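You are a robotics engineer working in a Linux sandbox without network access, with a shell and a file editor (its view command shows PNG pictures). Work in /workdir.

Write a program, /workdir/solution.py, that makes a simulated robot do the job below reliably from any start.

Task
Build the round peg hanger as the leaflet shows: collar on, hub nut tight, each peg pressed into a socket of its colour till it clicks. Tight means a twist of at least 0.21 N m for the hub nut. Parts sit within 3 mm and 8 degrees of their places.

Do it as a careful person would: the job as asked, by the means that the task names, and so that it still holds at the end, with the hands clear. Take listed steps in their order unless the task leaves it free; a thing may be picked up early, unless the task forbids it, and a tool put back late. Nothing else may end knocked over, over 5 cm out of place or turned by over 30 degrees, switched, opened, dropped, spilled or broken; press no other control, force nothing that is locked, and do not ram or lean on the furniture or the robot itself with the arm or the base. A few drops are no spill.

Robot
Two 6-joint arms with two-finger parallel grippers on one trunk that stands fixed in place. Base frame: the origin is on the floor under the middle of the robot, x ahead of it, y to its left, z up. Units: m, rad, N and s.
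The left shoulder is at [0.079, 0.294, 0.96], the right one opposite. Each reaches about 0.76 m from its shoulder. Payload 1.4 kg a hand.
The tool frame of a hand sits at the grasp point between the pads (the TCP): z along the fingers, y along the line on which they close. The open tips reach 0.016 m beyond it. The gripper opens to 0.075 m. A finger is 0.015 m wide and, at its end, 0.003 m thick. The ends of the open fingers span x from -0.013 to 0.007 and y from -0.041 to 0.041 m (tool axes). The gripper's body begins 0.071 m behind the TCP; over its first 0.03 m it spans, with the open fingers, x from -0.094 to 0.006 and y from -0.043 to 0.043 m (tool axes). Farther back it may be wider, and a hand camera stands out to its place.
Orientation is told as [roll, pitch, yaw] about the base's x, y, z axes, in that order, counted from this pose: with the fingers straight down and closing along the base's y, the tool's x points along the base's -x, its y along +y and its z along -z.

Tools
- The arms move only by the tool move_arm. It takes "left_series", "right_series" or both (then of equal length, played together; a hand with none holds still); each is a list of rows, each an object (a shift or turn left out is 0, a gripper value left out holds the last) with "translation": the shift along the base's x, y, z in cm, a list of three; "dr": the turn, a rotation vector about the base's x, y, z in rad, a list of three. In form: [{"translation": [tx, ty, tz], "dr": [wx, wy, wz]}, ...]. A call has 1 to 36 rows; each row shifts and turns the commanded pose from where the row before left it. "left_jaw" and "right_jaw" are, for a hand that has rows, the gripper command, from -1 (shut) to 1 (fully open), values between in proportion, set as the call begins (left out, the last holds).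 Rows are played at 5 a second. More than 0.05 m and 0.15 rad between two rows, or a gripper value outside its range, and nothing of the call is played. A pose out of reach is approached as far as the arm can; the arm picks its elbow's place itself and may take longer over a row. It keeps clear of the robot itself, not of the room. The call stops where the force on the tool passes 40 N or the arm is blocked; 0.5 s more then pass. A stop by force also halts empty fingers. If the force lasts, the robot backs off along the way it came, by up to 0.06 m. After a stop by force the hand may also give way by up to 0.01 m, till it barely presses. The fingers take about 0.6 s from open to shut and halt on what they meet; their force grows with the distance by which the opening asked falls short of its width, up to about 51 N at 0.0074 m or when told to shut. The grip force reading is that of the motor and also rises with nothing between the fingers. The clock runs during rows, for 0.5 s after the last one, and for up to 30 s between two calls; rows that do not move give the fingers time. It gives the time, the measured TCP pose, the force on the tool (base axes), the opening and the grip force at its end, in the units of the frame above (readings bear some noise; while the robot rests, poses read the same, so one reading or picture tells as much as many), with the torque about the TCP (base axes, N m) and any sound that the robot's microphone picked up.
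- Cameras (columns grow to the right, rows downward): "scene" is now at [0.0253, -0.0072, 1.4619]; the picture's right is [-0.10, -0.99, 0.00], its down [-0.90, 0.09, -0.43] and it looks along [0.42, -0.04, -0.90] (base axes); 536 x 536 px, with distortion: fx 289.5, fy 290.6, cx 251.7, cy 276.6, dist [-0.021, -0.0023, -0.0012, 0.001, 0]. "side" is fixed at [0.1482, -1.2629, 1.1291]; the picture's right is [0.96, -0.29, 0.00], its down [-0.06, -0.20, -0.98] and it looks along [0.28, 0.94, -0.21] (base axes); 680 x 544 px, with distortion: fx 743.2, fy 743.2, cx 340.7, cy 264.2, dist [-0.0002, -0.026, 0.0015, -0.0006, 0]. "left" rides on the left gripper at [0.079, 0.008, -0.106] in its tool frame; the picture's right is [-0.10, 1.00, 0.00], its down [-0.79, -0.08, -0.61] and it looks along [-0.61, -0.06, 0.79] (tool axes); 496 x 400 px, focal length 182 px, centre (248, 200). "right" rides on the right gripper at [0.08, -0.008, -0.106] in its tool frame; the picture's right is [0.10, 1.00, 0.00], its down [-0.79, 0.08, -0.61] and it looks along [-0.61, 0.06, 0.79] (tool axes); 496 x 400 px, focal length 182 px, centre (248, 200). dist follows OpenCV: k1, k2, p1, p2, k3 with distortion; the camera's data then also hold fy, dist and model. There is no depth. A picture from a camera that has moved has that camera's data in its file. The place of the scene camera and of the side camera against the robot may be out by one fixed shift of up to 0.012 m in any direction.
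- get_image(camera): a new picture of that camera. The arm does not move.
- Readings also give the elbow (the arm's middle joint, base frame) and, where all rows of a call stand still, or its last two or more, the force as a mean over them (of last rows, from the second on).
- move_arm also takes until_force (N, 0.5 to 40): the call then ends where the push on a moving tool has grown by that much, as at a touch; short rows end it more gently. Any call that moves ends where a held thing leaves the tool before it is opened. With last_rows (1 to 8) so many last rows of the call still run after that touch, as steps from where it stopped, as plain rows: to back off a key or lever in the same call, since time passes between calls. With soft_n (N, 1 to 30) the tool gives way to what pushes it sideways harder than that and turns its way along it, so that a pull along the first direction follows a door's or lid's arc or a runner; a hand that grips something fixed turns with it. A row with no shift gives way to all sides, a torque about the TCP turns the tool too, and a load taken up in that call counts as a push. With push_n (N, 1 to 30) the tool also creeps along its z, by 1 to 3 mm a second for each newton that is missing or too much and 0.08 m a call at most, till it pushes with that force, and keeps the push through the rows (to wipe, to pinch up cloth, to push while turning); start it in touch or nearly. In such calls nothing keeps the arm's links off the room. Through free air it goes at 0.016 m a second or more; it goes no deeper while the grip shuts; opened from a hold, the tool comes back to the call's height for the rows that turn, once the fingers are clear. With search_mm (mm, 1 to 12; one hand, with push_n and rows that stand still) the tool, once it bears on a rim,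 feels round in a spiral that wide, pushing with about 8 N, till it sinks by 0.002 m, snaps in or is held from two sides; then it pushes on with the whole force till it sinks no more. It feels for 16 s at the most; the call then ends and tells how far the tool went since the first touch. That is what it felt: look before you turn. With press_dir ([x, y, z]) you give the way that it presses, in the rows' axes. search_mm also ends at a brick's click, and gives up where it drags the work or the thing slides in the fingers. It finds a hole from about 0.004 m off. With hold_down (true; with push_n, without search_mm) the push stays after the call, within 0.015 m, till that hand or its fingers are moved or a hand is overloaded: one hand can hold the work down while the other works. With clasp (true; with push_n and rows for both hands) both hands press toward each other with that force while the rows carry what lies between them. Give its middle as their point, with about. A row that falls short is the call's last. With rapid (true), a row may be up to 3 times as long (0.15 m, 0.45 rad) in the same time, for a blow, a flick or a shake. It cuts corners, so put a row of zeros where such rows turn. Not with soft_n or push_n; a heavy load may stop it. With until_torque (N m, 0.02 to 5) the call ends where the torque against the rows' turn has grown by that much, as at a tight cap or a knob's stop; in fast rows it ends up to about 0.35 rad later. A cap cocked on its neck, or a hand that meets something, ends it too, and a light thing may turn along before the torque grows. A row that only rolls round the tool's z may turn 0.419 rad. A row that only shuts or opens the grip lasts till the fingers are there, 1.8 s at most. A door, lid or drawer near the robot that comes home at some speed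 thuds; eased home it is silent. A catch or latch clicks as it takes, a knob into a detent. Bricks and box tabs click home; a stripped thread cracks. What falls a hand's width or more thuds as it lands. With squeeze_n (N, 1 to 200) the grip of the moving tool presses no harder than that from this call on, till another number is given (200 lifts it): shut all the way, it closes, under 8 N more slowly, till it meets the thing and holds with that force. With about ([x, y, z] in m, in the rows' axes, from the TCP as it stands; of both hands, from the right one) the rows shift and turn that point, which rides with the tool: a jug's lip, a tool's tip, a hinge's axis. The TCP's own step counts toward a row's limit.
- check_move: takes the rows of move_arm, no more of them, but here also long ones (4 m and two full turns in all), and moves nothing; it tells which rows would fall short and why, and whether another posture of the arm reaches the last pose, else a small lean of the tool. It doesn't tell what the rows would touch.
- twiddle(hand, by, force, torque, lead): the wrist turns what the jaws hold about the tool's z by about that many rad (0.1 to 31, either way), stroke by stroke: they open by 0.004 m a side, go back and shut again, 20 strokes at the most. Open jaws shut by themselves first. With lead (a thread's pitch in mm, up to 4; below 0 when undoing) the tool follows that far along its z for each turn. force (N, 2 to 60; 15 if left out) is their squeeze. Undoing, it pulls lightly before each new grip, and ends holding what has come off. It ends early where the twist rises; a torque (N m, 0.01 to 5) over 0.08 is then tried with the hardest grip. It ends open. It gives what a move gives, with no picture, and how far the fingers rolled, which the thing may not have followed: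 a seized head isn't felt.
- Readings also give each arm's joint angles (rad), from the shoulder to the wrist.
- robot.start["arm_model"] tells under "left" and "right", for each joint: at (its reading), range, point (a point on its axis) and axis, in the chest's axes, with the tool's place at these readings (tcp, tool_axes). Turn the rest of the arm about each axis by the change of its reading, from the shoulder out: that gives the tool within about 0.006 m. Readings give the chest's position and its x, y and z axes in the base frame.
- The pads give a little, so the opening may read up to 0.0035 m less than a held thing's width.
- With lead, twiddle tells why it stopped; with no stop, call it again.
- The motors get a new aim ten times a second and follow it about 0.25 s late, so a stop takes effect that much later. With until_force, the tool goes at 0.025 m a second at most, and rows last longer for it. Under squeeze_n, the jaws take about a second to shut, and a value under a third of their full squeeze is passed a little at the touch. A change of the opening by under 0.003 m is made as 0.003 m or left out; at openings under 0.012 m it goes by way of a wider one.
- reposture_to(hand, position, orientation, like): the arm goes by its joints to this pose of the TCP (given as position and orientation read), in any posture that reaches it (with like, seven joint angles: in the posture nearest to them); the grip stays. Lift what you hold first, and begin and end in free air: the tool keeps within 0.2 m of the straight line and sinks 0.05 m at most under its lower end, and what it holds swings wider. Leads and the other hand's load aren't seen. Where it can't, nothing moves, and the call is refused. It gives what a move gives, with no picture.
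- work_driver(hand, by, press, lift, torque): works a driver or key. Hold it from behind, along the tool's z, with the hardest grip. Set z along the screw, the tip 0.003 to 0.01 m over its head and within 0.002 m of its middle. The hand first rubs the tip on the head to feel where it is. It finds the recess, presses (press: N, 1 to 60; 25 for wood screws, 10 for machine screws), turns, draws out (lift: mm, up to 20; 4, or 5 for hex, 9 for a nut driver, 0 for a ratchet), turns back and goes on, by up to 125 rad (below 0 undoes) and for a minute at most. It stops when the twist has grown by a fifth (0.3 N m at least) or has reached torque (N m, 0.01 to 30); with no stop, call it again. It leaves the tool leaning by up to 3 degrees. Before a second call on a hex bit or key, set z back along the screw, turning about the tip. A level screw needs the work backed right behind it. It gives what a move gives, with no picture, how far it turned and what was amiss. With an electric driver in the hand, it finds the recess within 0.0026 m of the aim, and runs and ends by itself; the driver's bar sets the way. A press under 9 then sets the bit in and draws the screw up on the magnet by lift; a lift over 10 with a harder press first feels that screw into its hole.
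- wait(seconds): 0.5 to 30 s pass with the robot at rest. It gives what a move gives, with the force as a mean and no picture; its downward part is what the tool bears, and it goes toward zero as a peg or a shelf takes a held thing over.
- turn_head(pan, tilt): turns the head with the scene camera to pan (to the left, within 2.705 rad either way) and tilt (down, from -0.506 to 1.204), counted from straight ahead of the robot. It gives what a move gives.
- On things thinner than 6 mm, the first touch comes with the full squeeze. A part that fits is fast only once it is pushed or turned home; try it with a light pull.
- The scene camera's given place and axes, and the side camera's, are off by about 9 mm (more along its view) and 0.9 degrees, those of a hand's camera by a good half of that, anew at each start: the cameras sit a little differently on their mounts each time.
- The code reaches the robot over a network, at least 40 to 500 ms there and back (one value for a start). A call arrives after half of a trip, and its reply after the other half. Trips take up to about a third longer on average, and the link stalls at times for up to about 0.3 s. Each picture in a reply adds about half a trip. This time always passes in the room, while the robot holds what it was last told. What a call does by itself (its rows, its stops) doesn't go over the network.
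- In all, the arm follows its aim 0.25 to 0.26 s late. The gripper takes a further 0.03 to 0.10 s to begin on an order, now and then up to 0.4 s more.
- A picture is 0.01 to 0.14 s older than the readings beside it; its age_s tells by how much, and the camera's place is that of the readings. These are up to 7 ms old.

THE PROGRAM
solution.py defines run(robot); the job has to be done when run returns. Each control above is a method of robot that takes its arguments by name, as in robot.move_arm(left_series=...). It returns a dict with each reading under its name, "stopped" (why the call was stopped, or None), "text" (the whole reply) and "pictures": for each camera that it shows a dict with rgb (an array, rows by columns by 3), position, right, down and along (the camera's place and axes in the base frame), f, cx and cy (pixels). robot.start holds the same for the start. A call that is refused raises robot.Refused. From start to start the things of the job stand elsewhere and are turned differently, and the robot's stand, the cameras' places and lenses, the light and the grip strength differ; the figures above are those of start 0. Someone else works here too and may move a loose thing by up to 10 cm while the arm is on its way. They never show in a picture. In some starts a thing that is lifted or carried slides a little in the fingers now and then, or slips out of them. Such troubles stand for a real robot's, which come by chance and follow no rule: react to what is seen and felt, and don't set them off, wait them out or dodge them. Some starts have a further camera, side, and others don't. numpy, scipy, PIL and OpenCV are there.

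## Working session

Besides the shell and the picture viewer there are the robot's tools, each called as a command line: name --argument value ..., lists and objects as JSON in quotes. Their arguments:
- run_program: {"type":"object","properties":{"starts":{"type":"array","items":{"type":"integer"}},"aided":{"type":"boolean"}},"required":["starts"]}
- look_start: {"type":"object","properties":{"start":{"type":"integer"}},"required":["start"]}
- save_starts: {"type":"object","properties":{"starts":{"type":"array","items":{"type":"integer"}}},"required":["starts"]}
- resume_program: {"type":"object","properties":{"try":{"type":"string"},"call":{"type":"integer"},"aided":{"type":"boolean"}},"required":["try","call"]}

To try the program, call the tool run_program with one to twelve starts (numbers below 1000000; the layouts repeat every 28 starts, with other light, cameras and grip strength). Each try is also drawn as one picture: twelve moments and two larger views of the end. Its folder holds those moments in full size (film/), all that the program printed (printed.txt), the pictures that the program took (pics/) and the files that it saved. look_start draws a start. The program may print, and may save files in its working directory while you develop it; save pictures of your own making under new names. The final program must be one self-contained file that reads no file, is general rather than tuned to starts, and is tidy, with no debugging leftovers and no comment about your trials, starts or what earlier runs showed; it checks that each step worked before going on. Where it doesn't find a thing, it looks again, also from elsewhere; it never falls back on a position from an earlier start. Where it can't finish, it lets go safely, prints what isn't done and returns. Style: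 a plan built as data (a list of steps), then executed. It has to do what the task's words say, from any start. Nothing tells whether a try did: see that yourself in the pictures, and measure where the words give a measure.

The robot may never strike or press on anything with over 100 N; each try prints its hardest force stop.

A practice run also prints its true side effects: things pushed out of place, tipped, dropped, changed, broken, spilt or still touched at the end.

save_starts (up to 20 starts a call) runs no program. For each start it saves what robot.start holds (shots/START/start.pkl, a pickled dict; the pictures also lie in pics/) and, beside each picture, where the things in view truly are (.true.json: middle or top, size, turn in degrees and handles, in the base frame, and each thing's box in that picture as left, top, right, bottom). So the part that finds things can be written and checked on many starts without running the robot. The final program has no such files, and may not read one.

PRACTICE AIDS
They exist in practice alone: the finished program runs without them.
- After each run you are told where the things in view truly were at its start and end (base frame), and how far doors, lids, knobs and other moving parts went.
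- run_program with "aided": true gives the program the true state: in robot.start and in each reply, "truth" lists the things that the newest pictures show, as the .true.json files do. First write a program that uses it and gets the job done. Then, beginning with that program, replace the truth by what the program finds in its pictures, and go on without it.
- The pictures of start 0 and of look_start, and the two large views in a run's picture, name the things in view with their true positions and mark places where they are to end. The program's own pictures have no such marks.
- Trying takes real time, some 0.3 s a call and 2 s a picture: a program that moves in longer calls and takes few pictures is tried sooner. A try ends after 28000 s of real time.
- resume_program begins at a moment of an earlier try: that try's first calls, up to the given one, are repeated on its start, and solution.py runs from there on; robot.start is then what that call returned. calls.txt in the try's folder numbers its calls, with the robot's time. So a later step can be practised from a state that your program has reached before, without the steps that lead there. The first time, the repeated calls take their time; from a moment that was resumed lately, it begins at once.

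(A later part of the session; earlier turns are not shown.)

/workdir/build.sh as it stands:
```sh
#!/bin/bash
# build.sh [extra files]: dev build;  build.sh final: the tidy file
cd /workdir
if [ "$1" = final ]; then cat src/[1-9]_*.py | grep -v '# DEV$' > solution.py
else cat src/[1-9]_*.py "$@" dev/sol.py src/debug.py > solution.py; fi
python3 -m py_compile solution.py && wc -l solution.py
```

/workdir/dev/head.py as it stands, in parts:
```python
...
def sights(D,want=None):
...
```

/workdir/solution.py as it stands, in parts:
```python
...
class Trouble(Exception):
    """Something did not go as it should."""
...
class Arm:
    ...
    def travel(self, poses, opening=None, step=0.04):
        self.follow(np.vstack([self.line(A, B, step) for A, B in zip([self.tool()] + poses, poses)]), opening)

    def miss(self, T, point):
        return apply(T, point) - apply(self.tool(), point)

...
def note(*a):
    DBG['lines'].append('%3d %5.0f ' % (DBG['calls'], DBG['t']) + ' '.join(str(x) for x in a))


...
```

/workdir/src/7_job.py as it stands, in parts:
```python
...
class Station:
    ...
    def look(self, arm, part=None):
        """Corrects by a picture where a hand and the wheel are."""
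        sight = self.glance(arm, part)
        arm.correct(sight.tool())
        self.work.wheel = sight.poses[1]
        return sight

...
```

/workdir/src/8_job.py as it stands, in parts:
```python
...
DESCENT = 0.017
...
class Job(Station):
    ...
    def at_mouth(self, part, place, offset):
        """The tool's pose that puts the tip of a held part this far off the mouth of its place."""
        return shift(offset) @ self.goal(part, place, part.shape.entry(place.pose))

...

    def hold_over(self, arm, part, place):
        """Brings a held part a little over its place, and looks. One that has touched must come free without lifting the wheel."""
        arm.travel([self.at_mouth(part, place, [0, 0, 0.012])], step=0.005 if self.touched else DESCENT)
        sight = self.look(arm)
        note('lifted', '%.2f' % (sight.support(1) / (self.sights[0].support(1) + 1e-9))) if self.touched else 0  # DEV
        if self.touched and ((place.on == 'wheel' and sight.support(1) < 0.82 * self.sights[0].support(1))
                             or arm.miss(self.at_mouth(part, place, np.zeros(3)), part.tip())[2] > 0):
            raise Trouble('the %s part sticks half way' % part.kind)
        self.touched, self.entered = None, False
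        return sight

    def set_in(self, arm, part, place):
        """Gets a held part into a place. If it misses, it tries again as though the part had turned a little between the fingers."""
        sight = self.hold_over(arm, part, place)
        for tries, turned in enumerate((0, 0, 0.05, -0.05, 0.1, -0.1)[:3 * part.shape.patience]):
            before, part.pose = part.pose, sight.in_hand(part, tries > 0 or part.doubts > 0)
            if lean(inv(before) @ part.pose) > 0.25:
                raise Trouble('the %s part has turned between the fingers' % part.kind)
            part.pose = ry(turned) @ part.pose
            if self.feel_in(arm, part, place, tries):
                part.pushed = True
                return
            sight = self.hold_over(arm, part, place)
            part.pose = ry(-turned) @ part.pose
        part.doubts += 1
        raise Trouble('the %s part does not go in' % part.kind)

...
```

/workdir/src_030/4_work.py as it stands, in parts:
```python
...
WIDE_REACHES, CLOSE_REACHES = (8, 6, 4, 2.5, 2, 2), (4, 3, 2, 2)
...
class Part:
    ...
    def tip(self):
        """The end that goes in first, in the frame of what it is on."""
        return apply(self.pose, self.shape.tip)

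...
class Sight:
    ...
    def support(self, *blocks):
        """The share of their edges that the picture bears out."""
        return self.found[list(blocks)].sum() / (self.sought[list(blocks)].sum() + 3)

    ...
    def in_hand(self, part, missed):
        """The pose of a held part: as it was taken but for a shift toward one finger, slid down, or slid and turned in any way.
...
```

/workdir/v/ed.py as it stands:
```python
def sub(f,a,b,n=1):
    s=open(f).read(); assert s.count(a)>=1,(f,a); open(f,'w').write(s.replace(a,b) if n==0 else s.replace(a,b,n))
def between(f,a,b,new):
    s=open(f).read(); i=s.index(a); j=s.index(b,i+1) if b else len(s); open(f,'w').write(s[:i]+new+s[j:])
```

```bash
cd /workdir
for d in runs/030*; do echo $d $(grep -E ' turn ' $d/notes.txt | tail -7 | awk '{printf "%s ", $6}') $(grep ' stroke ' $d/notes.txt | tail -1 | cut -c10-); done; grep -l crack runs/0[23]*/notes.txt; ./build.sh final; python3 -m pyflakes solution.py 2>&1 | head; sed -n 1,330p solution.py
```

```text
runs/030_start648 -0.03 0.03 0.05 0.15 0.34 0.43 0.65 stroke z 27.92 width 26.5
runs/030_start729 -0.01 0.01 0.09 0.22 0.34 0.47 0.65 stroke z 27.66 width 26.4
runs/030_start734 0.04 0.00 0.05 0.13 0.31 0.42 0.53 stroke z 27.86 width 26.6
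runs/030_start736 0.06 0.13 0.24 0.41 0.24 0.54 0.50 stroke z 27.76 width 26.8
runs/030_start738 0.00 0.07 0.18 0.20 0.36 0.49 0.67 stroke z 27.73 width 26.0
runs/030_start739 -0.03 0.07 0.23 0.29 0.36 0.60 0.71 stroke z 27.69 width 26.4
runs/030_start740 -0.03 0.01 0.07 0.26 0.38 0.50 0.66 stroke z 27.74 width 26.0
runs/030_start744 -0.02 -0.01 0.07 0.20 0.32 0.41 0.54 stroke z 27.78 width 26.8
runs/030_start746 -0.04 -0.03 0.03 0.15 0.29 0.46 0.56 stroke z 27.56 width 26.3
runs/030_start747 0.10 0.25 0.44 0.22 0.36 0.63 0.70 stroke z 28.33 width 26.7
runs/030_start750 0.00 -0.04 0.03 0.17 0.33 0.43 0.58 stroke z 27.79 width 26.2
runs/030_start755 0.02 0.01 0.06 0.18 0.29 0.51 0.67 stroke z 27.80 width 26.3
1866 solution.py
python3.13: No module named pyflakes
"""Builds the round peg hanger: collar on, hub nut tight, each peg clicked into a socket of its colour.

The head camera finds the work. A hand's camera then lays a model of the kit over its picture, which tells
where the fingers, the wheel and the part truly are before every grip and every fit.
"""
import copy
import itertools
from collections import namedtuple
from contextlib import suppress
from functools import partial
from operator import attrgetter

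import cv2
import numpy as np
from numpy.linalg import inv, norm
from scipy.optimize import linear_sum_assignment
from scipy.spatial import cKDTree
from scipy.spatial.transform import Rotation


class Trouble(Exception):
    """Something did not go as it should."""


# ---------------------------------------------------------------- poses

def shift(p):
    T = np.tile(np.eye(4), np.shape(p)[:-1] + (1, 1))
    T[..., :3, 3] = p
    return T


def up(z):
    return shift(np.multiply.outer(z, [0, 0, 1]))


def turn(axis, angle):
    i, j = (axis + 1) % 3, (axis + 2) % 3
    T = np.tile(np.eye(4), np.shape(angle) + (1, 1))
    T[..., i, i] = T[..., j, j] = np.cos(angle)
    T[..., j, i], T[..., i, j] = np.sin(angle), -np.sin(angle)
    return T


rx, ry, rz = (partial(turn, axis) for axis in range(3))


def twist(x):
    """The pose with the shift x[:3] and the rotation vector x[3:]."""
    x = np.asarray(x, float)
    T = shift(x[..., :3])
    T[..., :3, :3] = Rotation.from_rotvec(x[..., 3:]).as_matrix()
    return T


def untwist(T):
    return np.r_[T[:3, 3], Rotation.from_matrix(T[:3, :3]).as_rotvec()]


def step_between(A, B):
    """Shift and turn from pose A to pose B, in the base's axes."""
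    return np.r_[B[:3, 3] - A[:3, 3], untwist(B @ inv(A))[3:]]


def apply(T, points):
    if np.ndim(points) == 1:
        return T[..., :3, :3] @ points + T[..., :3, 3]
    return points @ T[..., :3, :3].swapaxes(-1, -2) + T[..., None, :3, 3]


def lean(T):
    """The angle between a pose's z and the vertical."""
    return np.arccos(np.clip(T[..., 2, 2], -1, 1))


def grid(*axes):
    return np.stack(np.meshgrid(*axes, indexing='ij'), -1).reshape(-1, len(axes)).astype(float)


def spread(half, step):
    return np.arange(-round(half / step), round(half / step) + 1) * step


def lattice(x, y, z, step):
    return grid(spread(x, step), spread(y, step), spread(z, step))


def circle(count):
    return np.arange(count) * 2 * np.pi / count


# ---------------------------------------------------------------- the arms' kinematics

SIDE = {'left': 1.0, 'right': -1.0}
DOWN = ry(np.pi)
SHOULDER, UPPER_ARM, FOREARM, FOREARM_BEND, WRIST = 0.02, 0.264, np.hypot(0.245, 0.06), np.arctan2(0.06, 0.245), 0.074
FLANGE = DOWN @ shift([0.044, 0, 0.1663])
# For each joint: the way to it from the one before, and its axis.
LINKS = [(np.eye(4), 2), (shift([SHOULDER, 0, 0]), 1), (up(UPPER_ARM) @ ry(-FOREARM_BEND), 1),
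         (up(FOREARM) @ ry(FOREARM_BEND - np.pi), 1), (up(-WRIST), 0), (np.eye(4), 2)]
LOW = np.array([-2.58, -1.536, 0.24, -1.536, -1.536, -2.059])
HIGH = np.array([2.58, 2.059, 3.054, 1.536, 1.536, 2.059])


def arm_base(hand):
    return np.array([0.06, 0.3 * SIDE[hand], 0.96])


def joint_frames(hand, q):
    frames = [shift(arm_base(hand))]
    for (link, axis), angle in zip(LINKS, np.moveaxis(q, -1, 0)):
        frames.append(frames[-1] @ link @ turn(axis, angle))
    return frames[1:]


def forward(hand, q):
    return joint_frames(hand, q)[-1] @ FLANGE


def jacobian(hand, q, point):
    """How a point of the tool shifts, and the tool turns, with each joint: one row a joint."""
    frames = joint_frames(hand, q)
    at = apply(frames[-1] @ FLANGE, point)
    return np.stack([np.concatenate([np.cross(T[..., :3, axis], at - T[..., :3, 3]), T[..., :3, axis]], -1)
                     for T, (_, axis) in zip(frames, LINKS)], -2)


def wrist_angles(M):
    return np.arctan2(M[..., 0, 2], M[..., 2, 2]), np.arcsin(np.clip(-M[..., 1, 2], -1, 1)), np.arctan2(M[..., 1, 0], M[..., 1, 1])


def inverse(hand, T, spare=0.0):
    """Joint angles for tool poses, as near as the arm gets, and the stretch that is left over."""
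    W = T @ inv(FLANGE)
    x, y, z = np.moveaxis(W[..., :3, 3] - arm_base(hand), -1, 0)
    swing = np.arctan2(y, x)
    pitch, roll, spin = wrist_angles(rz(-swing) @ W)
    out, high = np.hypot(x, y) - SHOULDER + WRIST * np.sin(pitch), z + WRIST * np.cos(pitch)
    stretch, most = np.hypot(out, high), UPPER_ARM + FOREARM - spare
    cosine = (np.clip(stretch, 0.02, most) ** 2 - UPPER_ARM ** 2 - FOREARM ** 2) / (2 * UPPER_ARM * FOREARM)
    elbow = np.arccos(np.minimum(cosine, 1))
    lift = np.arctan2(out, high) - np.arctan2(FOREARM * np.sin(elbow), UPPER_ARM + FOREARM * cosine)
    elbow = elbow + FOREARM_BEND
    return np.stack([swing, lift, elbow, pitch + np.pi - lift - elbow, roll, spin], -1), most - stretch


def read_pose(reply, hand):
    roll, pitch, yaw = reply[hand + '_orientation']
    return shift(reply[hand + '_position']) @ rz(yaw) @ ry(pitch) @ rx(roll) @ DOWN


def read_joints(reply, hand):
    """The joint angles that agree best with both their own readings and that of the tool's pose."""
    q = (np.delete(reply[hand + '_joint angles'], 2) - [0, 0, 0, 0, np.pi / 2, 0]) * [-SIDE[hand], 1, 1, 1, SIDE[hand], SIDE[hand]]
    weight = np.repeat([4, 1], 3)
    J = jacobian(hand, q, np.zeros(3)) * weight
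    return q + np.linalg.solve(J @ J.T + np.eye(6), J @ (step_between(forward(hand, q), read_pose(reply, hand)) * weight))


# ---------------------------------------------------------------- the kit and the hand, as convex solids

def disc(radius, z0, z1, x=0.0, y=0.0, sides=16):
    rim = np.tile(circle(sides), 2)
    return np.column_stack([x + radius * np.cos(rim), y + radius * np.sin(rim), np.repeat([z0, z1], sides)])


def box(x0, x1, y0, y1, z0, z1):
    return grid([x0, x1], [y0, y1], [z0, z1])


# Both the bench's frame and the wheel's lie on the mat, in the middle of their thing.
MAT_X, MAT_Y, TABLE_Z, RACK_Z = 0.149, 0.379, -0.008, 0.012
HUB_Z, SOCKET_Z, STUD_Z, THREAD_PITCH = 0.012, 0.0155, 0.0435, 0.00125
RING_HEIGHT, STEM, THREAD_START = 0.016, 0.010, 0.035
SNUG_Z = HUB_Z + RING_HEIGHT
RACK_ROWS = (-0.075, 0.005, 0.085)
RACK_HOLES = shift(grid(RACK_ROWS, [-0.332, -0.277, -0.222, 0.222, 0.277, 0.332], [RACK_Z]))
COLOURS = ('white', 'red', 'yellow', 'blue')
SOCKETS = ([(COLOURS[1 + i % 3], shift(apply(rz(a), [0.128, 0, SOCKET_Z]))) for i, a in enumerate(circle(12))]
           + [('white', shift(apply(rz(a + np.pi / 6), [0.068, 0, SOCKET_Z]))) for a in circle(6)])
# Every place on the wheel, with the kind of part that belongs there.
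SEATS = [('collar', up(HUB_Z)), ('nut', up(THREAD_START))] + SOCKETS

# The mat's side is striped, so no edge along it is trusted.
BENCH = ([('wood', box(-MAT_X - 0.025, MAT_X + 0.03, -MAT_Y - 0.05, MAT_Y + 0.03, TABLE_Z, TABLE_Z)),
          ('unknown', box(-MAT_X, MAT_X, -MAT_Y, MAT_Y, TABLE_Z, 0)), ('mat', box(-MAT_X, MAT_X, -MAT_Y, MAT_Y, 0, 0))]
         + [('wood', box(x - 0.0118, x + 0.0118, s * 0.2003, s * 0.3537, 0, RACK_Z)) for s in (1, -1) for x in RACK_ROWS])
RIM_PIECE = np.vstack([apply(rz(a), grid([0.1246, 0.132], [0], [0, 0.0102])) for a in circle(36)[:2]])
WHEEL = ([('teal', apply(rz(a), RIM_PIECE)) for a in circle(36)]
         + [('teal', apply(rz(a + np.pi / 6), box(0, 0.128, -0.0031, 0.0031, 0, 0.010))) for a in circle(6)]
         + [('teal', disc(0.0177, 0, HUB_Z, sides=24))]
         + [('teal', disc(0.0089, 0, 0.0145, *T[:2, 3])) for _, T in SOCKETS]
         + [(colour, disc(0.0092, 0.0148, SOCKET_Z, *T[:2, 3])) for colour, T in SOCKETS]
         + [('hole', disc(0.0032, SOCKET_Z, SOCKET_Z, *T[:2, 3], sides=10)) for _, T in SOCKETS])
STUD = [[('teal', disc(0.004, HUB_Z, 0.026, sides=12))], [('steel', disc(0.004, SNUG_Z, STUD_Z, sides=12))]]

# For keeping clear, things are filled with balls of this radius.
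BALL = 0.007
BENCH_BALLS = np.vstack([grid([x - 0.005, x + 0.005], s * np.arange(0.206, 0.35, 0.006), [RACK_Z - BALL])
                         for s in (1, -1) for x in RACK_ROWS])
WHEEL_BALLS = np.vstack([apply(rz(circle(120)), [0.128, 0, 0.004]), grid([0], [0], np.arange(0.005, STUD_Z - 0.004, 0.004))]
                        + [apply(rz(a + np.pi / 6), grid(np.arange(0.006, 0.128, 0.006), [0], [0.003])) for a in circle(6)]
                        + [disc(0.003, SOCKET_Z - BALL, 0, *T[:2, 3], sides=4) for _, T in SOCKETS])


def floor_at(P):
    """The height of the mat or the table under points of the bench."""
    return np.where((np.abs(P[..., 0]) < MAT_X + 0.002) & (np.abs(P[..., 1]) < MAT_Y + 0.002), 0, TABLE_Z)


class Peg:
    """A peg about the seat of its flange. Its stem points down z and its legs spread along y."""
    opening, widths, clicks, patience = 0.036, (0.008, 0.026), True, 2
    # Points of the pads by which it may be held, and how much less sure each grip is.
    pads, pad_costs = np.array([[-0.003, 0, 0], [0.003, 0, 0.012]]), np.array([0, 4])
    tip = np.array([0, 0, -STEM])
    spins = rz(circle(2))
    easy_tilt = np.radians(18)
    core, surround = 0.004, 0.05
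    faces = [0, np.pi / 2]
    # Turns in which it may be found, and in which it may be laid down.
    found_in = np.array([rz(a) @ ry(np.pi / 2) @ rz(face) for face in faces for a in circle(36)])
    laid_in = np.vstack([found_in[:36:3], rz(circle(6))])

    def __init__(self, colour):
        size = 1.25 if colour == 'white' else 1.0
        legs = [[(s * 0.0066, 0.033), (s * 0.0098, 0.0045), (s * 0.008, 0.0045), (0, 0.036)] for s in (1, -1)]
        head = [(s * y, z) for s in (1, -1) for y, z in ((0.0036, 0.060), (0.0066, 0.0445), (0.0066, 0.033))]
        slabs = [size * np.array([[x, y, z] for x in (-0.0058, 0.0058) for y, z in side]) for side in legs + [head]]
        pieces = [disc(0.0028, -STEM, 0, sides=10), disc(0.0062, 0, 0.002, sides=12), disc(0.002, 0, 0.035 * size, sides=6)]
        self.material, self.body = colour, [(colour, points) for points in pieces + slabs]
        self.top, self.grip_z, self.middle = 0.060 * size, 0.048 * size, np.array([0, 0, 0.027 * size])
        self.balls = np.vstack([grid([0], [0], np.linspace(-0.004, self.top - 0.005, 14)),
                                grid(np.array([-1, 1]) * (0.0058 * size - 0.0038), [0], [self.top - 0.0051]),
                                grid([0], [-0.004 * size, 0.004 * size], np.linspace(0.006, 0.02, 3))])

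    def solids(self, eye, sunk):
        return self.body[1:] if sunk else self.body

    def entry(self, place):
        """How far above its place the part begins to go in."""
        return STEM

    def leans(self, T):
        """Whether a loose part may be propped on something or topple, so that its tilt is in doubt."""
        return bool(T[2, 2] > 0.9)

    def favour(self, T):
        """How much likelier than others a loose pose is, on the scale of a picture's fit."""
        return -0.1 * abs(T[2, 2])


class Ring:
    """The collar or the nut, about the middle of its underside."""
    opening, widths, clicks, patience = 0.042, (0.022, 0.033), False, 1
    pads, pad_costs = np.array([[0, 0, 0.007], [0, 0, 0.010], [0.002, 0, 0.012]]), np.array([0, 1.5, 3.5])
    tip = np.zeros(3)
    easy_tilt = np.radians(15)
    core, surround = 0.009, 0.022
    top, grip_z, middle = RING_HEIGHT, 0.011, np.array([0, 0, RING_HEIGHT / 2])
    faces = [0]
    laid_in = np.array([np.eye(4)] + [rz(a) @ ry(np.pi / 2) for a in circle(12)])

    def __init__(self, material, radius, boss):
        self.material, self.boss = material, boss
        self.spins = rz(circle(72 if boss else 36))
        tilts = (0.45, 0.85, np.pi / 2) + (2.6,) * (boss > 0)
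        self.found_in = np.array([np.eye(4)] + [rz(a) @ ry(tilt) for a in circle(12) for tilt in tilts] + [DOWN] * (boss > 0))
        if not boss:
            self.spins = np.vstack([self.spins, self.spins @ up(RING_HEIGHT) @ DOWN])
        self.drums = [(0.009, 0, boss)] * (boss > 0) + [(radius, boss, RING_HEIGHT)]
        self.balls = disc(radius - BALL, BALL, RING_HEIGHT - BALL, sides=8)

    def solids(self, eye, sunk):
        solids = []
        for radius, z0, z1 in self.drums[::1 if eye[2] > self.boss else -1]:
            solids.append((self.material, disc(radius, z0, z1, sides=24)))
            solids += [('face', disc(radius, z, z, sides=24)) for z, shows in ((z0, eye[2] < z0), (z1, eye[2] > z1)) if shows]
        ends = [z for z, shows in ((0, eye[2] < 0), (RING_HEIGHT, eye[2] > RING_HEIGHT)) if shows and not sunk]
        return solids + [('hole', disc(0.0043, z, z, sides=12)) for z in ends]

    def entry(self, place):
        return STUD_Z - place[2, 3]

    def leans(self, T):
        beside_mat = floor_at(apply(T, self.middle)) < floor_at(apply(T, disc(0.018, 0, RING_HEIGHT))).max()
        return bool(beside_mat or 0.25 < abs(T[2, 2]) < 0.9999)

    def favour(self, T):
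        return 0.07 * (T[2, 2] > 0.9999 and not self.leans(T)) - 0.04 * (self.boss > 0 and T[2, 2] < -0.3)


SHAPES = {'collar': Ring('black', 0.015, 0), 'nut': Ring('orange', 0.014, 0.005), **{colour: Peg(colour) for colour in COLOURS}}

# Sections of a finger as its camera sees it: z, front x, back x, thickness. And along its back edge: z, x, thickness.
FINGER = np.array([[15.5, 5.5, 3.5, 0.2], [12, 7, -3.7, 1.4], [2, 7, -12.8, 3.4], [-12, 7, -22.2, 5.6],
                   [-26, 7, -30.1, 11.1], [-40, 7, -41, 17.1], [-54, 7, -55, 22.8], [-60, 7, -85, 23]]) / 1000
FINGER_BACK = np.array([[15.5, -3.4, 0], [12, -7, 0.5], [2, -17, 2], [-12, -30, 5],
                        [-26, -42, 9], [-40, -59, 16], [-50, -94, 23], [-60, -94, 23]]) / 1000
CAMERA = {hand: np.array([0.079, 0.008 * side, -0.106]) for hand, side in SIDE.items()}
BODY_ENDS = np.array([[-0.094, -0.044, -0.16], [0.006, 0.044, -0.061]])
FULL_OPENING = 0.075
# The robot's own base: the corners of its plate, and the columns that bear the arms.
PLATE_ENDS, COLUMN_RADIUS, COLUMN_Z = np.array([[-0.3, -0.434, 0.79], [0.166, 0.434, 0.861]]), 0.07, 1.1
PLATE = [('unknown', grid(*(PLATE_ENDS + [[0], [0.008]]).T))]


def finger_sections(width):
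    """Triangles across each finger, from the tip back."""
    return np.array([[[[x, s * (width / 2 + y), z] for x, y in ((front, thick), (front, -0.001), (back, -0.001))]
                      for z, front, back, thick in FINGER] for s in (1, -1)])


def finger_solids(width):
    return [('hand', np.vstack(cuts[i:i + 2])) for cuts in finger_sections(width) for i in range(len(cuts) - 1)]


def body_solids(width):
    half = max(width / 2 + 0.032, 0.052)
    return [('unknown', box(-0.094, 0.009, -half, half, -0.1, -0.050))]


def hand_points(hand, width):
    """Points on the outside of the fingers, the gripper's body and the camera."""
    backs = [[[[x, s * (width / 2 + y), z] for y in (0, thick)] for z, x, thick in FINGER_BACK] for s in (1, -1)]
    cuts = np.concatenate([finger_sections(width)[:, :, :2], backs], 2)
    cuts = np.concatenate([cuts, (cuts[:, 1:] + cuts[:, :-1]) / 2], 1).reshape(-1, 4, 3)
    fingers = np.vstack([cuts[:, 1], cuts[:, 2]] + [np.linspace(a, d, int(norm(a - d) / 0.016) + 2) for a, _, _, d in cuts])
    heels = grid([-0.094, -0.085, -0.068], np.outer([-1, 1], width / 2 + np.array([0, 0.012, 0.023])).ravel(), [-0.048])
    body = np.vstack([grid(np.linspace(-0.094, 0.006, 10), spread(0.044, 0.011), [-0.061]), disc(0.043, -0.1, -0.16, -0.054, sides=8)])
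```

```bash
cd /workdir && sed -n 331,640p solution.py; grep -n -i -E 'DEV|note\(|keep\(|DBG|pickle|open\(' solution.py; awk 'length>150{print FILENAME": "FNR": "length}' solution.py
```

```text
    boom = grid([0.025, 0.04, 0.055], [0], [-0.1])
    camera = CAMERA[hand] + apply(ry(-0.66), lattice(0.0115, 0.0115, 0.0115, 0.0115))
    return np.vstack([fingers, heels, body, boom, camera])


# ---------------------------------------------------------------- pictures

# The look of each material against the mat: red-green, yellow-blue and brightness.
MATERIALS = {'unknown': (0, 0, 0), 'mat': (0, 0, 0), 'wood': (.11, .18, .04), 'teal': (-.27, -.05, 0), 'red': (.38, .20, -.03),
             'yellow': (.06, .28, .08), 'blue': (-.11, -.27, -.03), 'white': (0, .01, .12), 'hole': (0, 0, -.14),
             'steel': (0, 0, .06), 'face': (0, 0, .06), 'orange': (.28, .28, .04), 'black': (0, 0, -.22), 'hand': (0, 0, -.16)}
CODE = {name: i for i, name in enumerate(MATERIALS)}
LOOK = np.array(list(MATERIALS.values()))
VARIABLE = [CODE[name] for name in ('white', 'steel', 'face', 'hand')]
NEAR = 0.012


def ramp(x, x0, x1):
    return np.clip((x - x0) / (x1 - x0), 0, 1)


class View:
    """An undistorted picture with its pinhole data and the look of each pixel."""

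    def __init__(self, picture):
        rgb = np.ascontiguousarray(picture['rgb'])
        self.f = float(picture['f'])
        self.centre = np.array([picture['cx'], picture['cy']]) - 0.5
        if 'dist' in picture:
            old, new = (np.array([[self.f, 0, self.centre[0]], [0, fy, self.centre[1]], [0, 0, 1]]) for fy in (picture['fy'], self.f))
            rgb = cv2.undistort(rgb, old, np.array(picture['dist'], float), None, new)
        self.rgb = cv2.GaussianBlur(rgb.astype(np.float32), (0, 0), 0.6)
        self.h, self.w = rgb.shape[:2]
        axes = Rotation.from_matrix(np.array([picture['right'], picture['down'], picture['along']]).T)
        self.told = twist(np.r_[picture['position'], axes.as_rotvec()])
        self.balance(np.zeros((self.h, self.w), bool))

    def balance(self, mat):
        """Takes the colour of the pixels that show the mat as neutral."""
        pixels = self.rgb[mat]
        pixels = pixels[pixels.max(1) < 245]
        grey = np.full(3, 120.0)
        if len(pixels) > 200:
            total = pixels.sum(1, keepdims=True) + 1
            grey = np.median(pixels / total, axis=0) * np.median(total)
        r, g, b = np.moveaxis((self.rgb + 4) / (grey + 4).astype(np.float32), -1, 0)
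        total = r + g + b
        self.look = np.dstack([(r - g) / (total + 0.15), (r + g - 2 * b) / (2 * total + 0.3), 0.2 * np.log(total / 3)])

    def window(self, P, radius):
        """The part of the picture around a point in the camera's frame."""
        half = min(int(radius * self.f / max(P[2], NEAR)), self.h // 2)
        u, v = np.clip(np.round(self.pixels(P)) - half, 0, [self.w - 2 * half, self.h - 2 * half]).astype(int)
        window = copy.copy(self)
        window.rgb, window.look = (image[v:v + 2 * half, u:u + 2 * half] for image in (self.rgb, self.look))
        window.centre, window.h, window.w = self.centre - [u, v], 2 * half, 2 * half
        return window

    def pixels(self, P):
        return P[..., :2] / P[..., 2:] * self.f + self.centre

    def rays(self, uv):
        return np.concatenate([(uv - self.centre) / self.f, np.ones(uv.shape[:-1] + (1,))], -1)

    def on_plane(self, uv, T):
        """The points (camera frame) where the pixels' rays meet the xy plane of T."""
        rays = self.rays(uv)
        return rays * (T[:3, 3] @ T[:3, 2] / (rays @ T[:3, 2]))[..., None]


def sample(image, uv):
    uv = uv.astype(np.float32)
    return cv2.remap(image, uv[..., 0], uv[..., 1], cv2.INTER_LINEAR)


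def likeness(look, material):
    """How much pixels look like a material, from 0 to 1."""
    red, yellow, bright = np.moveaxis(look, -1, 0)
    strength = np.hypot(red, yellow)
    if material == 'black':
        return ramp(bright, -0.10, -0.17) * ramp(strength, 0.16, 0.10)
    if material == 'white':
        return ramp(bright, 0.03, 0.07) * ramp(strength, 0.10, 0.06)
    weak, strong, width = {'wood': (0.04, 0.2, 0.25), 'teal': (0.04, 0.12, 0.5), 'blue': (0.06, 0.14, 0.4), 'red': (0.08, 0.2, 0.22),
                           'yellow': (0.1, 0.2, 0.2), 'orange': (0.2, 0.3, 0.22)}[material]
    off = np.angle((red + 1j * yellow) / complex(*MATERIALS[material][:2]))
    return (ramp(strength, weak, strong) * np.exp(-0.5 * (off / width) ** 2)).astype(np.float32)


def outline(view, P):
    """Corners (camera frame) and pixels of a convex solid's silhouette."""
    ahead = P[:, 2] > NEAR
    if not ahead.all():
        if not ahead.any():
            return None
        a, b = P[ahead][:, None], P[~ahead][None]
        P = np.vstack([P[ahead], (a + (b - a) * (NEAR - a[..., 2:]) / (b[..., 2:] - a[..., 2:])).reshape(-1, 3)])
    uv = view.pixels(P)
    if (uv.max(0) < -40).any() or (uv.min(0) > [view.w + 40, view.h + 40]).any():
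        return None
    hull = cv2.convexHull(uv.astype(np.float32), returnPoints=False)[:, 0]
    return (P[hull], uv[hull]) if len(hull) > 2 else None


class Painting:
    """The model as a camera should see it. Things are (solids, pose in the camera frame, poses that move it), back to front."""

    def __init__(self, view, things):
        self.view, self.things = view, things
        self.solid = np.zeros((2 * view.h, 2 * view.w), np.int32)
        material, owner, self.corners = [0], [-1], [None]
        for k, (solids, T, _) in enumerate(things):
            for name, points in solids:
                shape = outline(view, apply(T, points))
                if shape is not None:
                    cv2.fillConvexPoly(self.solid, np.round((shape[1] * 2 + 0.5) * 8).astype(np.int32), len(owner), shift=3)
                    material.append(CODE[name]), owner.append(k), self.corners.append(shape[0])
        self.material, self.owner = np.array(material), np.array(owner)

    def materials(self):
        return self.material[self.solid[::2, ::2]]

    def moved_by(self, block):
        """The pixels of the things that a pose moves."""
        return np.array([block in thing[2] for thing in self.things] + [False])[self.owner][self.solid[::2, ::2]]

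    def edges(self, spacing):
        """Visible points on the outlines: place, normal in the picture, inner and outer material, and thing."""
        view, material = self.view, self.material
        chosen = [i for i, k in enumerate(self.owner) if i and self.things[k][2]]
        if not chosen:
            return np.zeros((0, 3)), np.zeros((0, 2)), *np.zeros((3, 0), int)
        A = np.vstack([self.corners[i] for i in chosen])
        B = np.vstack([np.roll(self.corners[i], -1, 0) for i in chosen])
        index = np.concatenate([np.full(len(self.corners[i]), i) for i in chosen])
        a, along = view.pixels(A), view.pixels(B) - view.pixels(A)
        length = norm(along, axis=1) + 1e-9
        ends = np.cumsum(length)
        at = np.arange(spacing / 2, ends[-1], spacing)
        e = np.searchsorted(ends, at)
        t = (1 - (ends[e] - at) / length[e])[:, None]
        uv = a[e] + along[e] * t
        P = view.rays(uv) / ((1 - t) / A[e, 2:] + t / B[e, 2:])
        n = along[e][:, ::-1] * [1, -1] / length[e, None]
        keep = ((uv > 4) & (uv < [view.w - 5, view.h - 5])).all(1)
        P, uv, n, index = P[keep], uv[keep], n[keep], index[e][keep]
        within, inner, outer, beyond = (self.solid[tuple(np.round((uv + d * n) * 2 + 0.5).astype(int).T[::-1])]
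                                        for d in (-1.8, -0.8, 1.0, 2.2))
        own, other = material[index], material[outer]
        keep = ((inner == index) & (outer < index) & (other != own) & (material[beyond] == other) & (material[within] == own)
                & (own > 0) & ((other > 0) | ~np.isin(own, [CODE['wood'], CODE['mat']])))
        return P[keep], n[keep], own[keep], other[keep], self.owner[index][keep]


def edge_strength(step, inner, outer):
    """How well steps in look (one row an edge) agree with the materials on the two sides."""
    expected = LOOK[inner] - LOOK[outer]
    size = norm(expected, axis=1, keepdims=True) + 1e-6
    score = np.einsum('ntc,nc->nt', step, expected / size) / np.maximum(size, 0.1)
    anything = (inner != CODE['hole']) & (np.isin(outer, [0, CODE['face']]) | np.isin(inner, VARIABLE))
    score[anything] = norm(step[anything], axis=2) / 0.12
    return score


def find_edges(view, uv, n, inner, outer, reach):
    """The offset of the picture's edge along each normal, and how clear that edge is (0 to 1)."""
    t = spread(reach + 3, 0.5)
    look = sample(view.look, uv[:, None] + n[:, None] * t[:, None])
    score, t = edge_strength(look[:, :-6] - look[:, 6:], inner, outer), t[3:-3]
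    near = np.tanh(1.5 * score) * np.exp(-0.5 * (t / (1.3 * reach)) ** 2) + 0.05 * np.minimum(score, 3)
    best, rows = np.argmax(np.where(np.abs(t) <= reach, near, -9), 1), np.arange(len(uv))
    fine = spread(2.5, 0.5)
    rgb = sample(view.rgb, uv[:, None] + n[:, None] * (t[best, None] + fine)[..., None])
    slope = np.einsum('ntc,nc->nt', rgb[:, :-2] - rgb[:, 2:], rgb[:, 1] - rgb[:, -2])
    peak = 1 + np.argmax(slope[:, 1:-1], 1)
    before, top, after = (slope[rows, peak + k] for k in (-1, 0, 1))
    between = np.clip(0.5 * (after - before) / np.maximum(2 * top - before - after, 1e-6), -1, 1)
    return t[best] + fine[peak + 1] + 0.5 * between, ramp(score[rows, best], 0.15, 0.6)


def edge_jacobian(view, P, n, T):
    """How the edges' offsets change when the thing at T (camera frame) moves by a twist in its own frame."""
    g = np.column_stack([n, -(n * P[:, :2]).sum(1) / P[:, 2]]) * view.f / P[:, 2:] @ T[:3, :3]
    return np.hstack([g, np.cross(apply(inv(T), P), g)])


def fit_poses(view, scene, poses, sigmas, reaches, priors=None):
    """Fits several poses to the picture at once. Gives them, and how many of each one's edges were found and sought.

    scene(poses) gives the things to paint, and for each pose the frame that it sets.
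    """
    priors = poses if priors is None else priors
    stiff = np.diag(np.concatenate(sigmas) ** -2.0)
    found = sought = np.zeros(len(poses))
    for reach in reaches:
        things, frames = scene(poses)
        P, n, inner, outer, owner = Painting(view, things).edges(2.5)
        if len(P) < 8:
            break
        offset, clear = find_edges(view, view.pixels(P), n, inner, outer, reach)
        trust = np.minimum(P[:, 2] / 0.1, 1)
        moved = np.array([[b in thing[2] for b in range(len(poses))] for thing in things])[owner]
        J = np.hstack([edge_jacobian(view, P, n, T) * moved[:, b, None] for b, T in enumerate(frames)])
        J, offset = J * trust[:, None], offset * trust
        off = np.concatenate([untwist(inv(prior) @ T) for prior, T in zip(priors, poses)])
        x = np.zeros(len(off))
        for scale in np.geomspace(reach, max(0.2 * reach, 0.5), 8):
            weight = clear / (1 + ((offset - J @ x) / scale) ** 2) ** 2
            x = np.linalg.solve(J.T @ (J * weight[:, None]) + stiff, J.T @ (weight * offset) - stiff @ off)
        poses = [T @ twist(step) for T, step in zip(poses, x.reshape(-1, 6))]
        block = np.array([max(thing[2], default=0) for thing in things])[owner]
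        found = np.bincount(block, trust ** 2 * (clear > 0.3) * (np.abs(offset - J @ x) < 0.9), len(poses))
        sought = np.bincount(block, trust ** 2, len(poses))
    return poses, found, sought


def match_colours(view, things, block, floor, frame, stages):
    """The move, within a frame, that best lays the colours of what a pose moves over those of the picture.

    Each stage is a list of twists to try after the best one so far.
    """
    painting = Painting(view, things)
    materials, chosen = painting.materials(), painting.moved_by(block)
    colours = ('teal', 'red', 'yellow', 'blue', 'wood')
    model = np.dstack([likeness(LOOK, name)[materials] for name in colours])
    around = (cv2.dilate(chosen.astype(np.uint8), np.ones((9, 9))) > 0) & (materials > 0) & (materials != CODE['hand'])
    move = np.eye(4)
    if around.sum() < 50:
        return move
    model = cv2.GaussianBlur((model - model[around].mean(0)).astype(np.float32) * around[..., None], (0, 0), 1.5)
    seen = cv2.GaussianBlur(np.dstack([likeness(view.look, name) * (materials != CODE['hand']) for name in colours]), (0, 0), 1.5)
    seen[[0, -1]] = seen[:, [0, -1]] = 0
    v, u = np.nonzero(around)
    pick = np.random.default_rng(0).permutation(len(u))[:1500]
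    points = apply(inv(frame), view.on_plane(np.column_stack([u, v])[pick], floor))
    weight = model[v[pick], u[pick]]
    for stage in stages:
        tries, scores = move @ twist(stage), []
        for some in np.array_split(tries, 1 + len(tries) // 300):
            x = np.clip(np.round(view.pixels(apply(frame @ some, points))), 0, [view.w - 1, view.h - 1]).astype(int)
            scores.append(np.einsum('gpc,pc->g', seen[x[..., 1], x[..., 0]], weight))
        move = tries[np.argmax(np.concatenate(scores))]
    return move


def match_outline(view, things, block, frame, twists):
    """The move, within a frame, that lays the outline of what a pose moves on the clearest edges, and how clear they are."""
    P, n, inner, outer, owner = Painting(view, things).edges(2.0)
    own = np.array([block in thing[2] for thing in things])[owner]
    if own.sum() < 8:
        return np.eye(4), 0
    moves = twist(twists)
    uv = view.pixels(apply(frame @ moves, apply(inv(frame), P[own])))
    step = sample(view.look, uv - 1.2 * n[own]) - sample(view.look, uv + 1.2 * n[own])
    clear = np.tanh(edge_strength(step.swapaxes(0, 1), inner[own], outer[own])).mean(0)
    return moves[np.argmax(clear)], clear.max()


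def match_shape(view, things, frame, shifts):
    """For each shift within a frame, how well the first thing's outline then runs along the picture's edges, however faint."""
    P, n, inner, outer, _ = Painting(view, things).edges(2.0)
    if len(P) < 8:
        return np.zeros(len(shifts))
    uv = view.pixels(P[:, None] + shifts @ frame[:3, :3].T)
    across, along = (sample(view.look, uv - d[:, None]) - sample(view.look, uv + d[:, None]) for d in (n, n[:, ::-1] * [1, -1]))
    a, b = (across ** 2).sum(2), (along ** 2).sum(2)
    grain = 6 * np.median((np.diff(view.look[::2], axis=0) ** 2).sum(2)) + 1e-7
    weight = np.where(inner == CODE['hole'], 2.5, 1)
    enough = max(weight.sum(), 0.035 * view.f / P[:, 2].mean()) + 4
    return weight @ ((a * (edge_strength(across, inner, outer) > 0) - b) / (a + b + grain)) / enough


def match_tint(view, things, material):
    """How well the picture's colour, where the first thing shows, bears out its material (0 to 1)."""
    painting = Painting(view, things)
    shown = painting.moved_by(0) & (painting.materials() != CODE['hole'])
    around = (cv2.dilate(shown.astype(np.uint8), np.ones((15, 15))) > 0) & (painting.solid[::2, ::2] == 0)
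    body, around = view.look[shown & (painting.materials() == CODE[material])], view.look[around]
    if min(shown.sum(), len(around)) < 10:
        return 0
    tint = view.look[shown][:, :2] @ [1, 1j]
    if material not in ('black', 'white'):
        off = np.abs(np.angle(tint / complex(*MATERIALS[material][:2])))
        return ramp((ramp(np.abs(tint), 0.03, 0.06) * ramp(off, 0.8, 0.45)).mean(), 0.15, 0.5)
    contrast = (body[:, 2] - np.median(around[:, 2])) * np.sign(MATERIALS[material][2])
    shade = ramp(contrast, 0, 0.07).mean() if len(body) > shown.sum() / 5 else 1
    return ramp(ramp(np.abs(tint), 0.12, 0.07).mean(), 0.5, 0.9) * ramp(shade, 0.2, 0.6)


def planar(shift_range, shift_step, turns):
    return grid(spread(shift_range, shift_step), spread(shift_range, shift_step), [0], [0], [0], turns)


# ---------------------------------------------------------------- what is where

FREE, FLAT = [0.03] * 3 + [0.1] * 3, np.array([1, 1, 1e-3, 1e-3, 1e-3, 1])
WIDE_REACHES, CLOSE_REACHES = (8, 6, 4, 2.5, 2, 2), (4, 3, 2, 2)
SEARCH = grid(spread(0.19, 0.004), spread(0.52, 0.004), [0.005]).reshape(len(spread(0.19, 0.004)), -1, 3)
POOR_FIT, FAIR_FIT = 0.33, 0.45
Guess = namedtuple('Guess', 'fit pose')
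fit_of = attrgetter('fit')


def at_rest(shape, turned, spot):
    """The pose of a part that is let down with its middle over a spot of the bench."""
    T = shift([*spot[:2], 0]) @ turned @ shift(-shape.middle)
    P = apply(T, np.vstack([points for _, points in shape.solids(np.zeros(3), False)]))
    return up((floor_at(P) - P[:, 2]).max()) @ T


solution.py: 1016: 152
```

```bash
cd /workdir && cat > v/unused.py <<'EOF'
import ast,collections,re
src=open('solution.py').read(); t=ast.parse(src)
loads=collections.Counter()
for n in ast.walk(t):
    if isinstance(n,ast.Name) and isinstance(n.ctx,ast.Load): loads[n.id]+=1
    if isinstance(n,ast.Attribute) and isinstance(n.ctx,ast.Load): loads[n.attr]+=1
for n in ast.walk(t):
    if isinstance(n,(ast.FunctionDef,ast.ClassDef)) and not loads[n.name] and not n.name.startswith('__'): print('unused def',n.name)
    if isinstance(n,ast.Name) and isinstance(n.ctx,ast.Store) and not loads[n.id] and n.id!='_': print('unused name',n.id,n.lineno)
    if isinstance(n,ast.Attribute) and isinstance(n.ctx,ast.Store) and not loads[n.attr]: print('unused attr',n.attr,n.lineno)
    if isinstance(n,(ast.Import,ast.ImportFrom)):
        for a in n.names:
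            if not loads[(a.asname or a.name)]: print('unused import',a.name)
    if isinstance(n,ast.FunctionDef):
        used={m.id for m in ast.walk(n) if isinstance(m,ast.Name) and isinstance(m.ctx,ast.Load)}
        for a in n.args.args:
            if a.arg not in used and a.arg!='self': print('unused arg',n.name,a.arg)
        for m in ast.walk(n):
            if isinstance(m,ast.Name) and isinstance(m.ctx,ast.Store) and m.id not in used and m.id!='_': print('unused local',n.name,m.id)
import builtins
defined={n.id for n in ast.walk(t) if isinstance(n,ast.Name) and isinstance(n.ctx,ast.Store)}|{n.name for n in ast.walk(t) if isinstance(n,(ast.FunctionDef,ast.ClassDef))}|{a.arg for n in ast.walk(t) if isinstance(n,ast.arguments) for a in n.args+n.kwonlyargs+[x for x in (n.vararg,n.kwarg) if x]}|{a.asname or a.name for n in ast.walk(t) if isinstance(n,(ast.Import,ast.ImportFrom)) for a in n.names}|set(dir(builtins))|{n.name for n in ast.walk(t) if isinstance(n,ast.ExceptHandler)}
print('undefined',{n.id for n in ast.walk(t) if isinstance(n,ast.Name)}-defined)
EOF
python3 v/unused.py; cat src/[1-9]_*.py | wc -l; ls src; grep -c '' src/[1-9]_*.py
```

```text
unused arg solids eye
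unused arg entry place
unused name CLOSE_REACHES 627
undefined set()
1902
1_geometry.py
2_shapes.py
3_vision.py
4_work.py
5_arm.py
6_plan.py
7_job.py
8_job.py
9_run.py
debug.py
src/1_geometry.py:159
src/2_shapes.py:176
src/3_vision.py:288
src/4_work.py:303
src/5_arm.py:203
src/6_plan.py:104
src/7_job.py:182
src/8_job.py:452
src/9_run.py:35
```

```bash
cd /workdir && sed -n 1016p solution.py && cat > /tmp/e3.py <<'EOF'
exec(open('v/ed.py').read())
f='src/4_work.py'
sub(f,"WIDE_REACHES, CLOSE_REACHES = (8, 6, 4, 2.5, 2, 2), (4, 3, 2, 2)\n","# How many pixels off its place an edge is sought, round by round.\nREACHES = (8, 6, 4, 2.5, 2, 2)\n")
sub('src/7_job.py',"WIDE_REACHES","REACHES")
f='src/8_job.py'
between(f,"    def hold_over(","    def set_in(",'''    def hold_over(self, arm, part, place):
        """Brings a held part a little over its place, and looks. One that has touched must come free without lifting the wheel."""
        arm.travel([self.at_mouth(part, place, [0, 0, 0.012])], step=0.005 if self.touched else DESCENT)
        sight = self.look(arm)
        note('lifted', '%.2f' % (sight.support(1) / (self.sights[0].support(1) + 1e-9))) if self.touched else 0  # DEV
        if self.touched and ((place.on == 'wheel' and sight.support(1) < 0.82 * self.sights[0].support(1))
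                             or arm.miss(self.at_mouth(part, place, np.zeros(3)), part.tip())[2] > 0):
            raise Trouble('the %s part sticks half way' % part.kind)
        self.touched, self.entered, self.sights = None, False, [sight]

''')
sub(f,"""        sight = self.hold_over(arm, part, place)
        for tries""","""        self.hold_over(arm, part, place)
        for tries""")
sub(f,"before, part.pose = part.pose, sight.in_hand(","before, part.pose = part.pose, self.sights[0].in_hand(")
sub(f,"            sight = self.hold_over(arm, part, place)\n","            self.hold_over(arm, part, place)\n")
EOF
python3 /tmp/e3.py; ./build.sh final; awk 'length>140{print FNR": "length": "$0}' solution.py; sed -n '/^PLAN/,$p' solution.py
```

```text
            rows = {self.hand + '_series': [{'translation': (100 * x[:3]).tolist(), 'dr': x[3:].tolist()} for x in map(step_between, poses, poses[1:])]}
1866 solution.py
961: 147:         start = self.told_mount @ match_outline(view, scene([self.told_mount])[0], 0, self.told_mount, grid(steps, steps, steps, [0], [0], [0]))[0]
1017: 152:             rows = {self.hand + '_series': [{'translation': (100 * x[:3]).tolist(), 'dr': x[3:].tolist()} for x in map(step_between, poses, poses[1:])]}
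1337: 141:             cost = (room.cost(arm, poses, FULL_OPENING, rise=0) + room.view_cost((poses @ inv(arm.mount))[:, :3, 3], np.array(spot), earlier)
1456: 141:             putting, turns = room.best_spins(arm, shape, [self.work.frame(p.on) @ p.pose for p in places], shape.spins, holds[usable], force)
1730: 144:             choices += [(len(run) - 30 * abs(tilt - nut.shape.easy_tilt) + (arm is self.active), arm, hold, headings[run[-1]], headings[run[0]])
1750: 144:         """Screws the nut down stroke by stroke. The hand bears down, which keeps the wheel from turning along, and steers against its creep."""
PLAN = ([('finding the work', Job.survey, ()),
         ('collar on', Job.mount, ('collar', 1)),
         ('hub nut on', Job.mount, ('nut', 1)),
         ('hub nut tight', Job.tighten, ())]
        + [('%s peg %d' % (colour, count), Job.mount, (colour, count))
           for colour in COLOURS for count in range(1, 1 + sum(name == colour for name, _ in SOCKETS))]
        + [('hands clear', Job.park, ())])
ATTEMPTS = 6


def attempt(job, name, step, arguments):
    """Does a step, with a fresh start after each trouble. Tells whether it got done."""
    for tries in range(ATTEMPTS):
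        try:
            if tries:
                job.recover()
            step(job, *arguments)
            return True
        except (Trouble, job.robot.Refused) as trouble:
            print('%s: %s' % (name, trouble))
    return False


def run(robot):
    job = Job(robot)
    for number, entry in enumerate(PLAN):
        if not attempt(job, *entry):
            attempt(job, 'letting go', Job.give_up, ())
            print('Not done: ' + ', '.join(name for name, _, _ in PLAN[number:]))
            return
    print('The hanger is built.')
```

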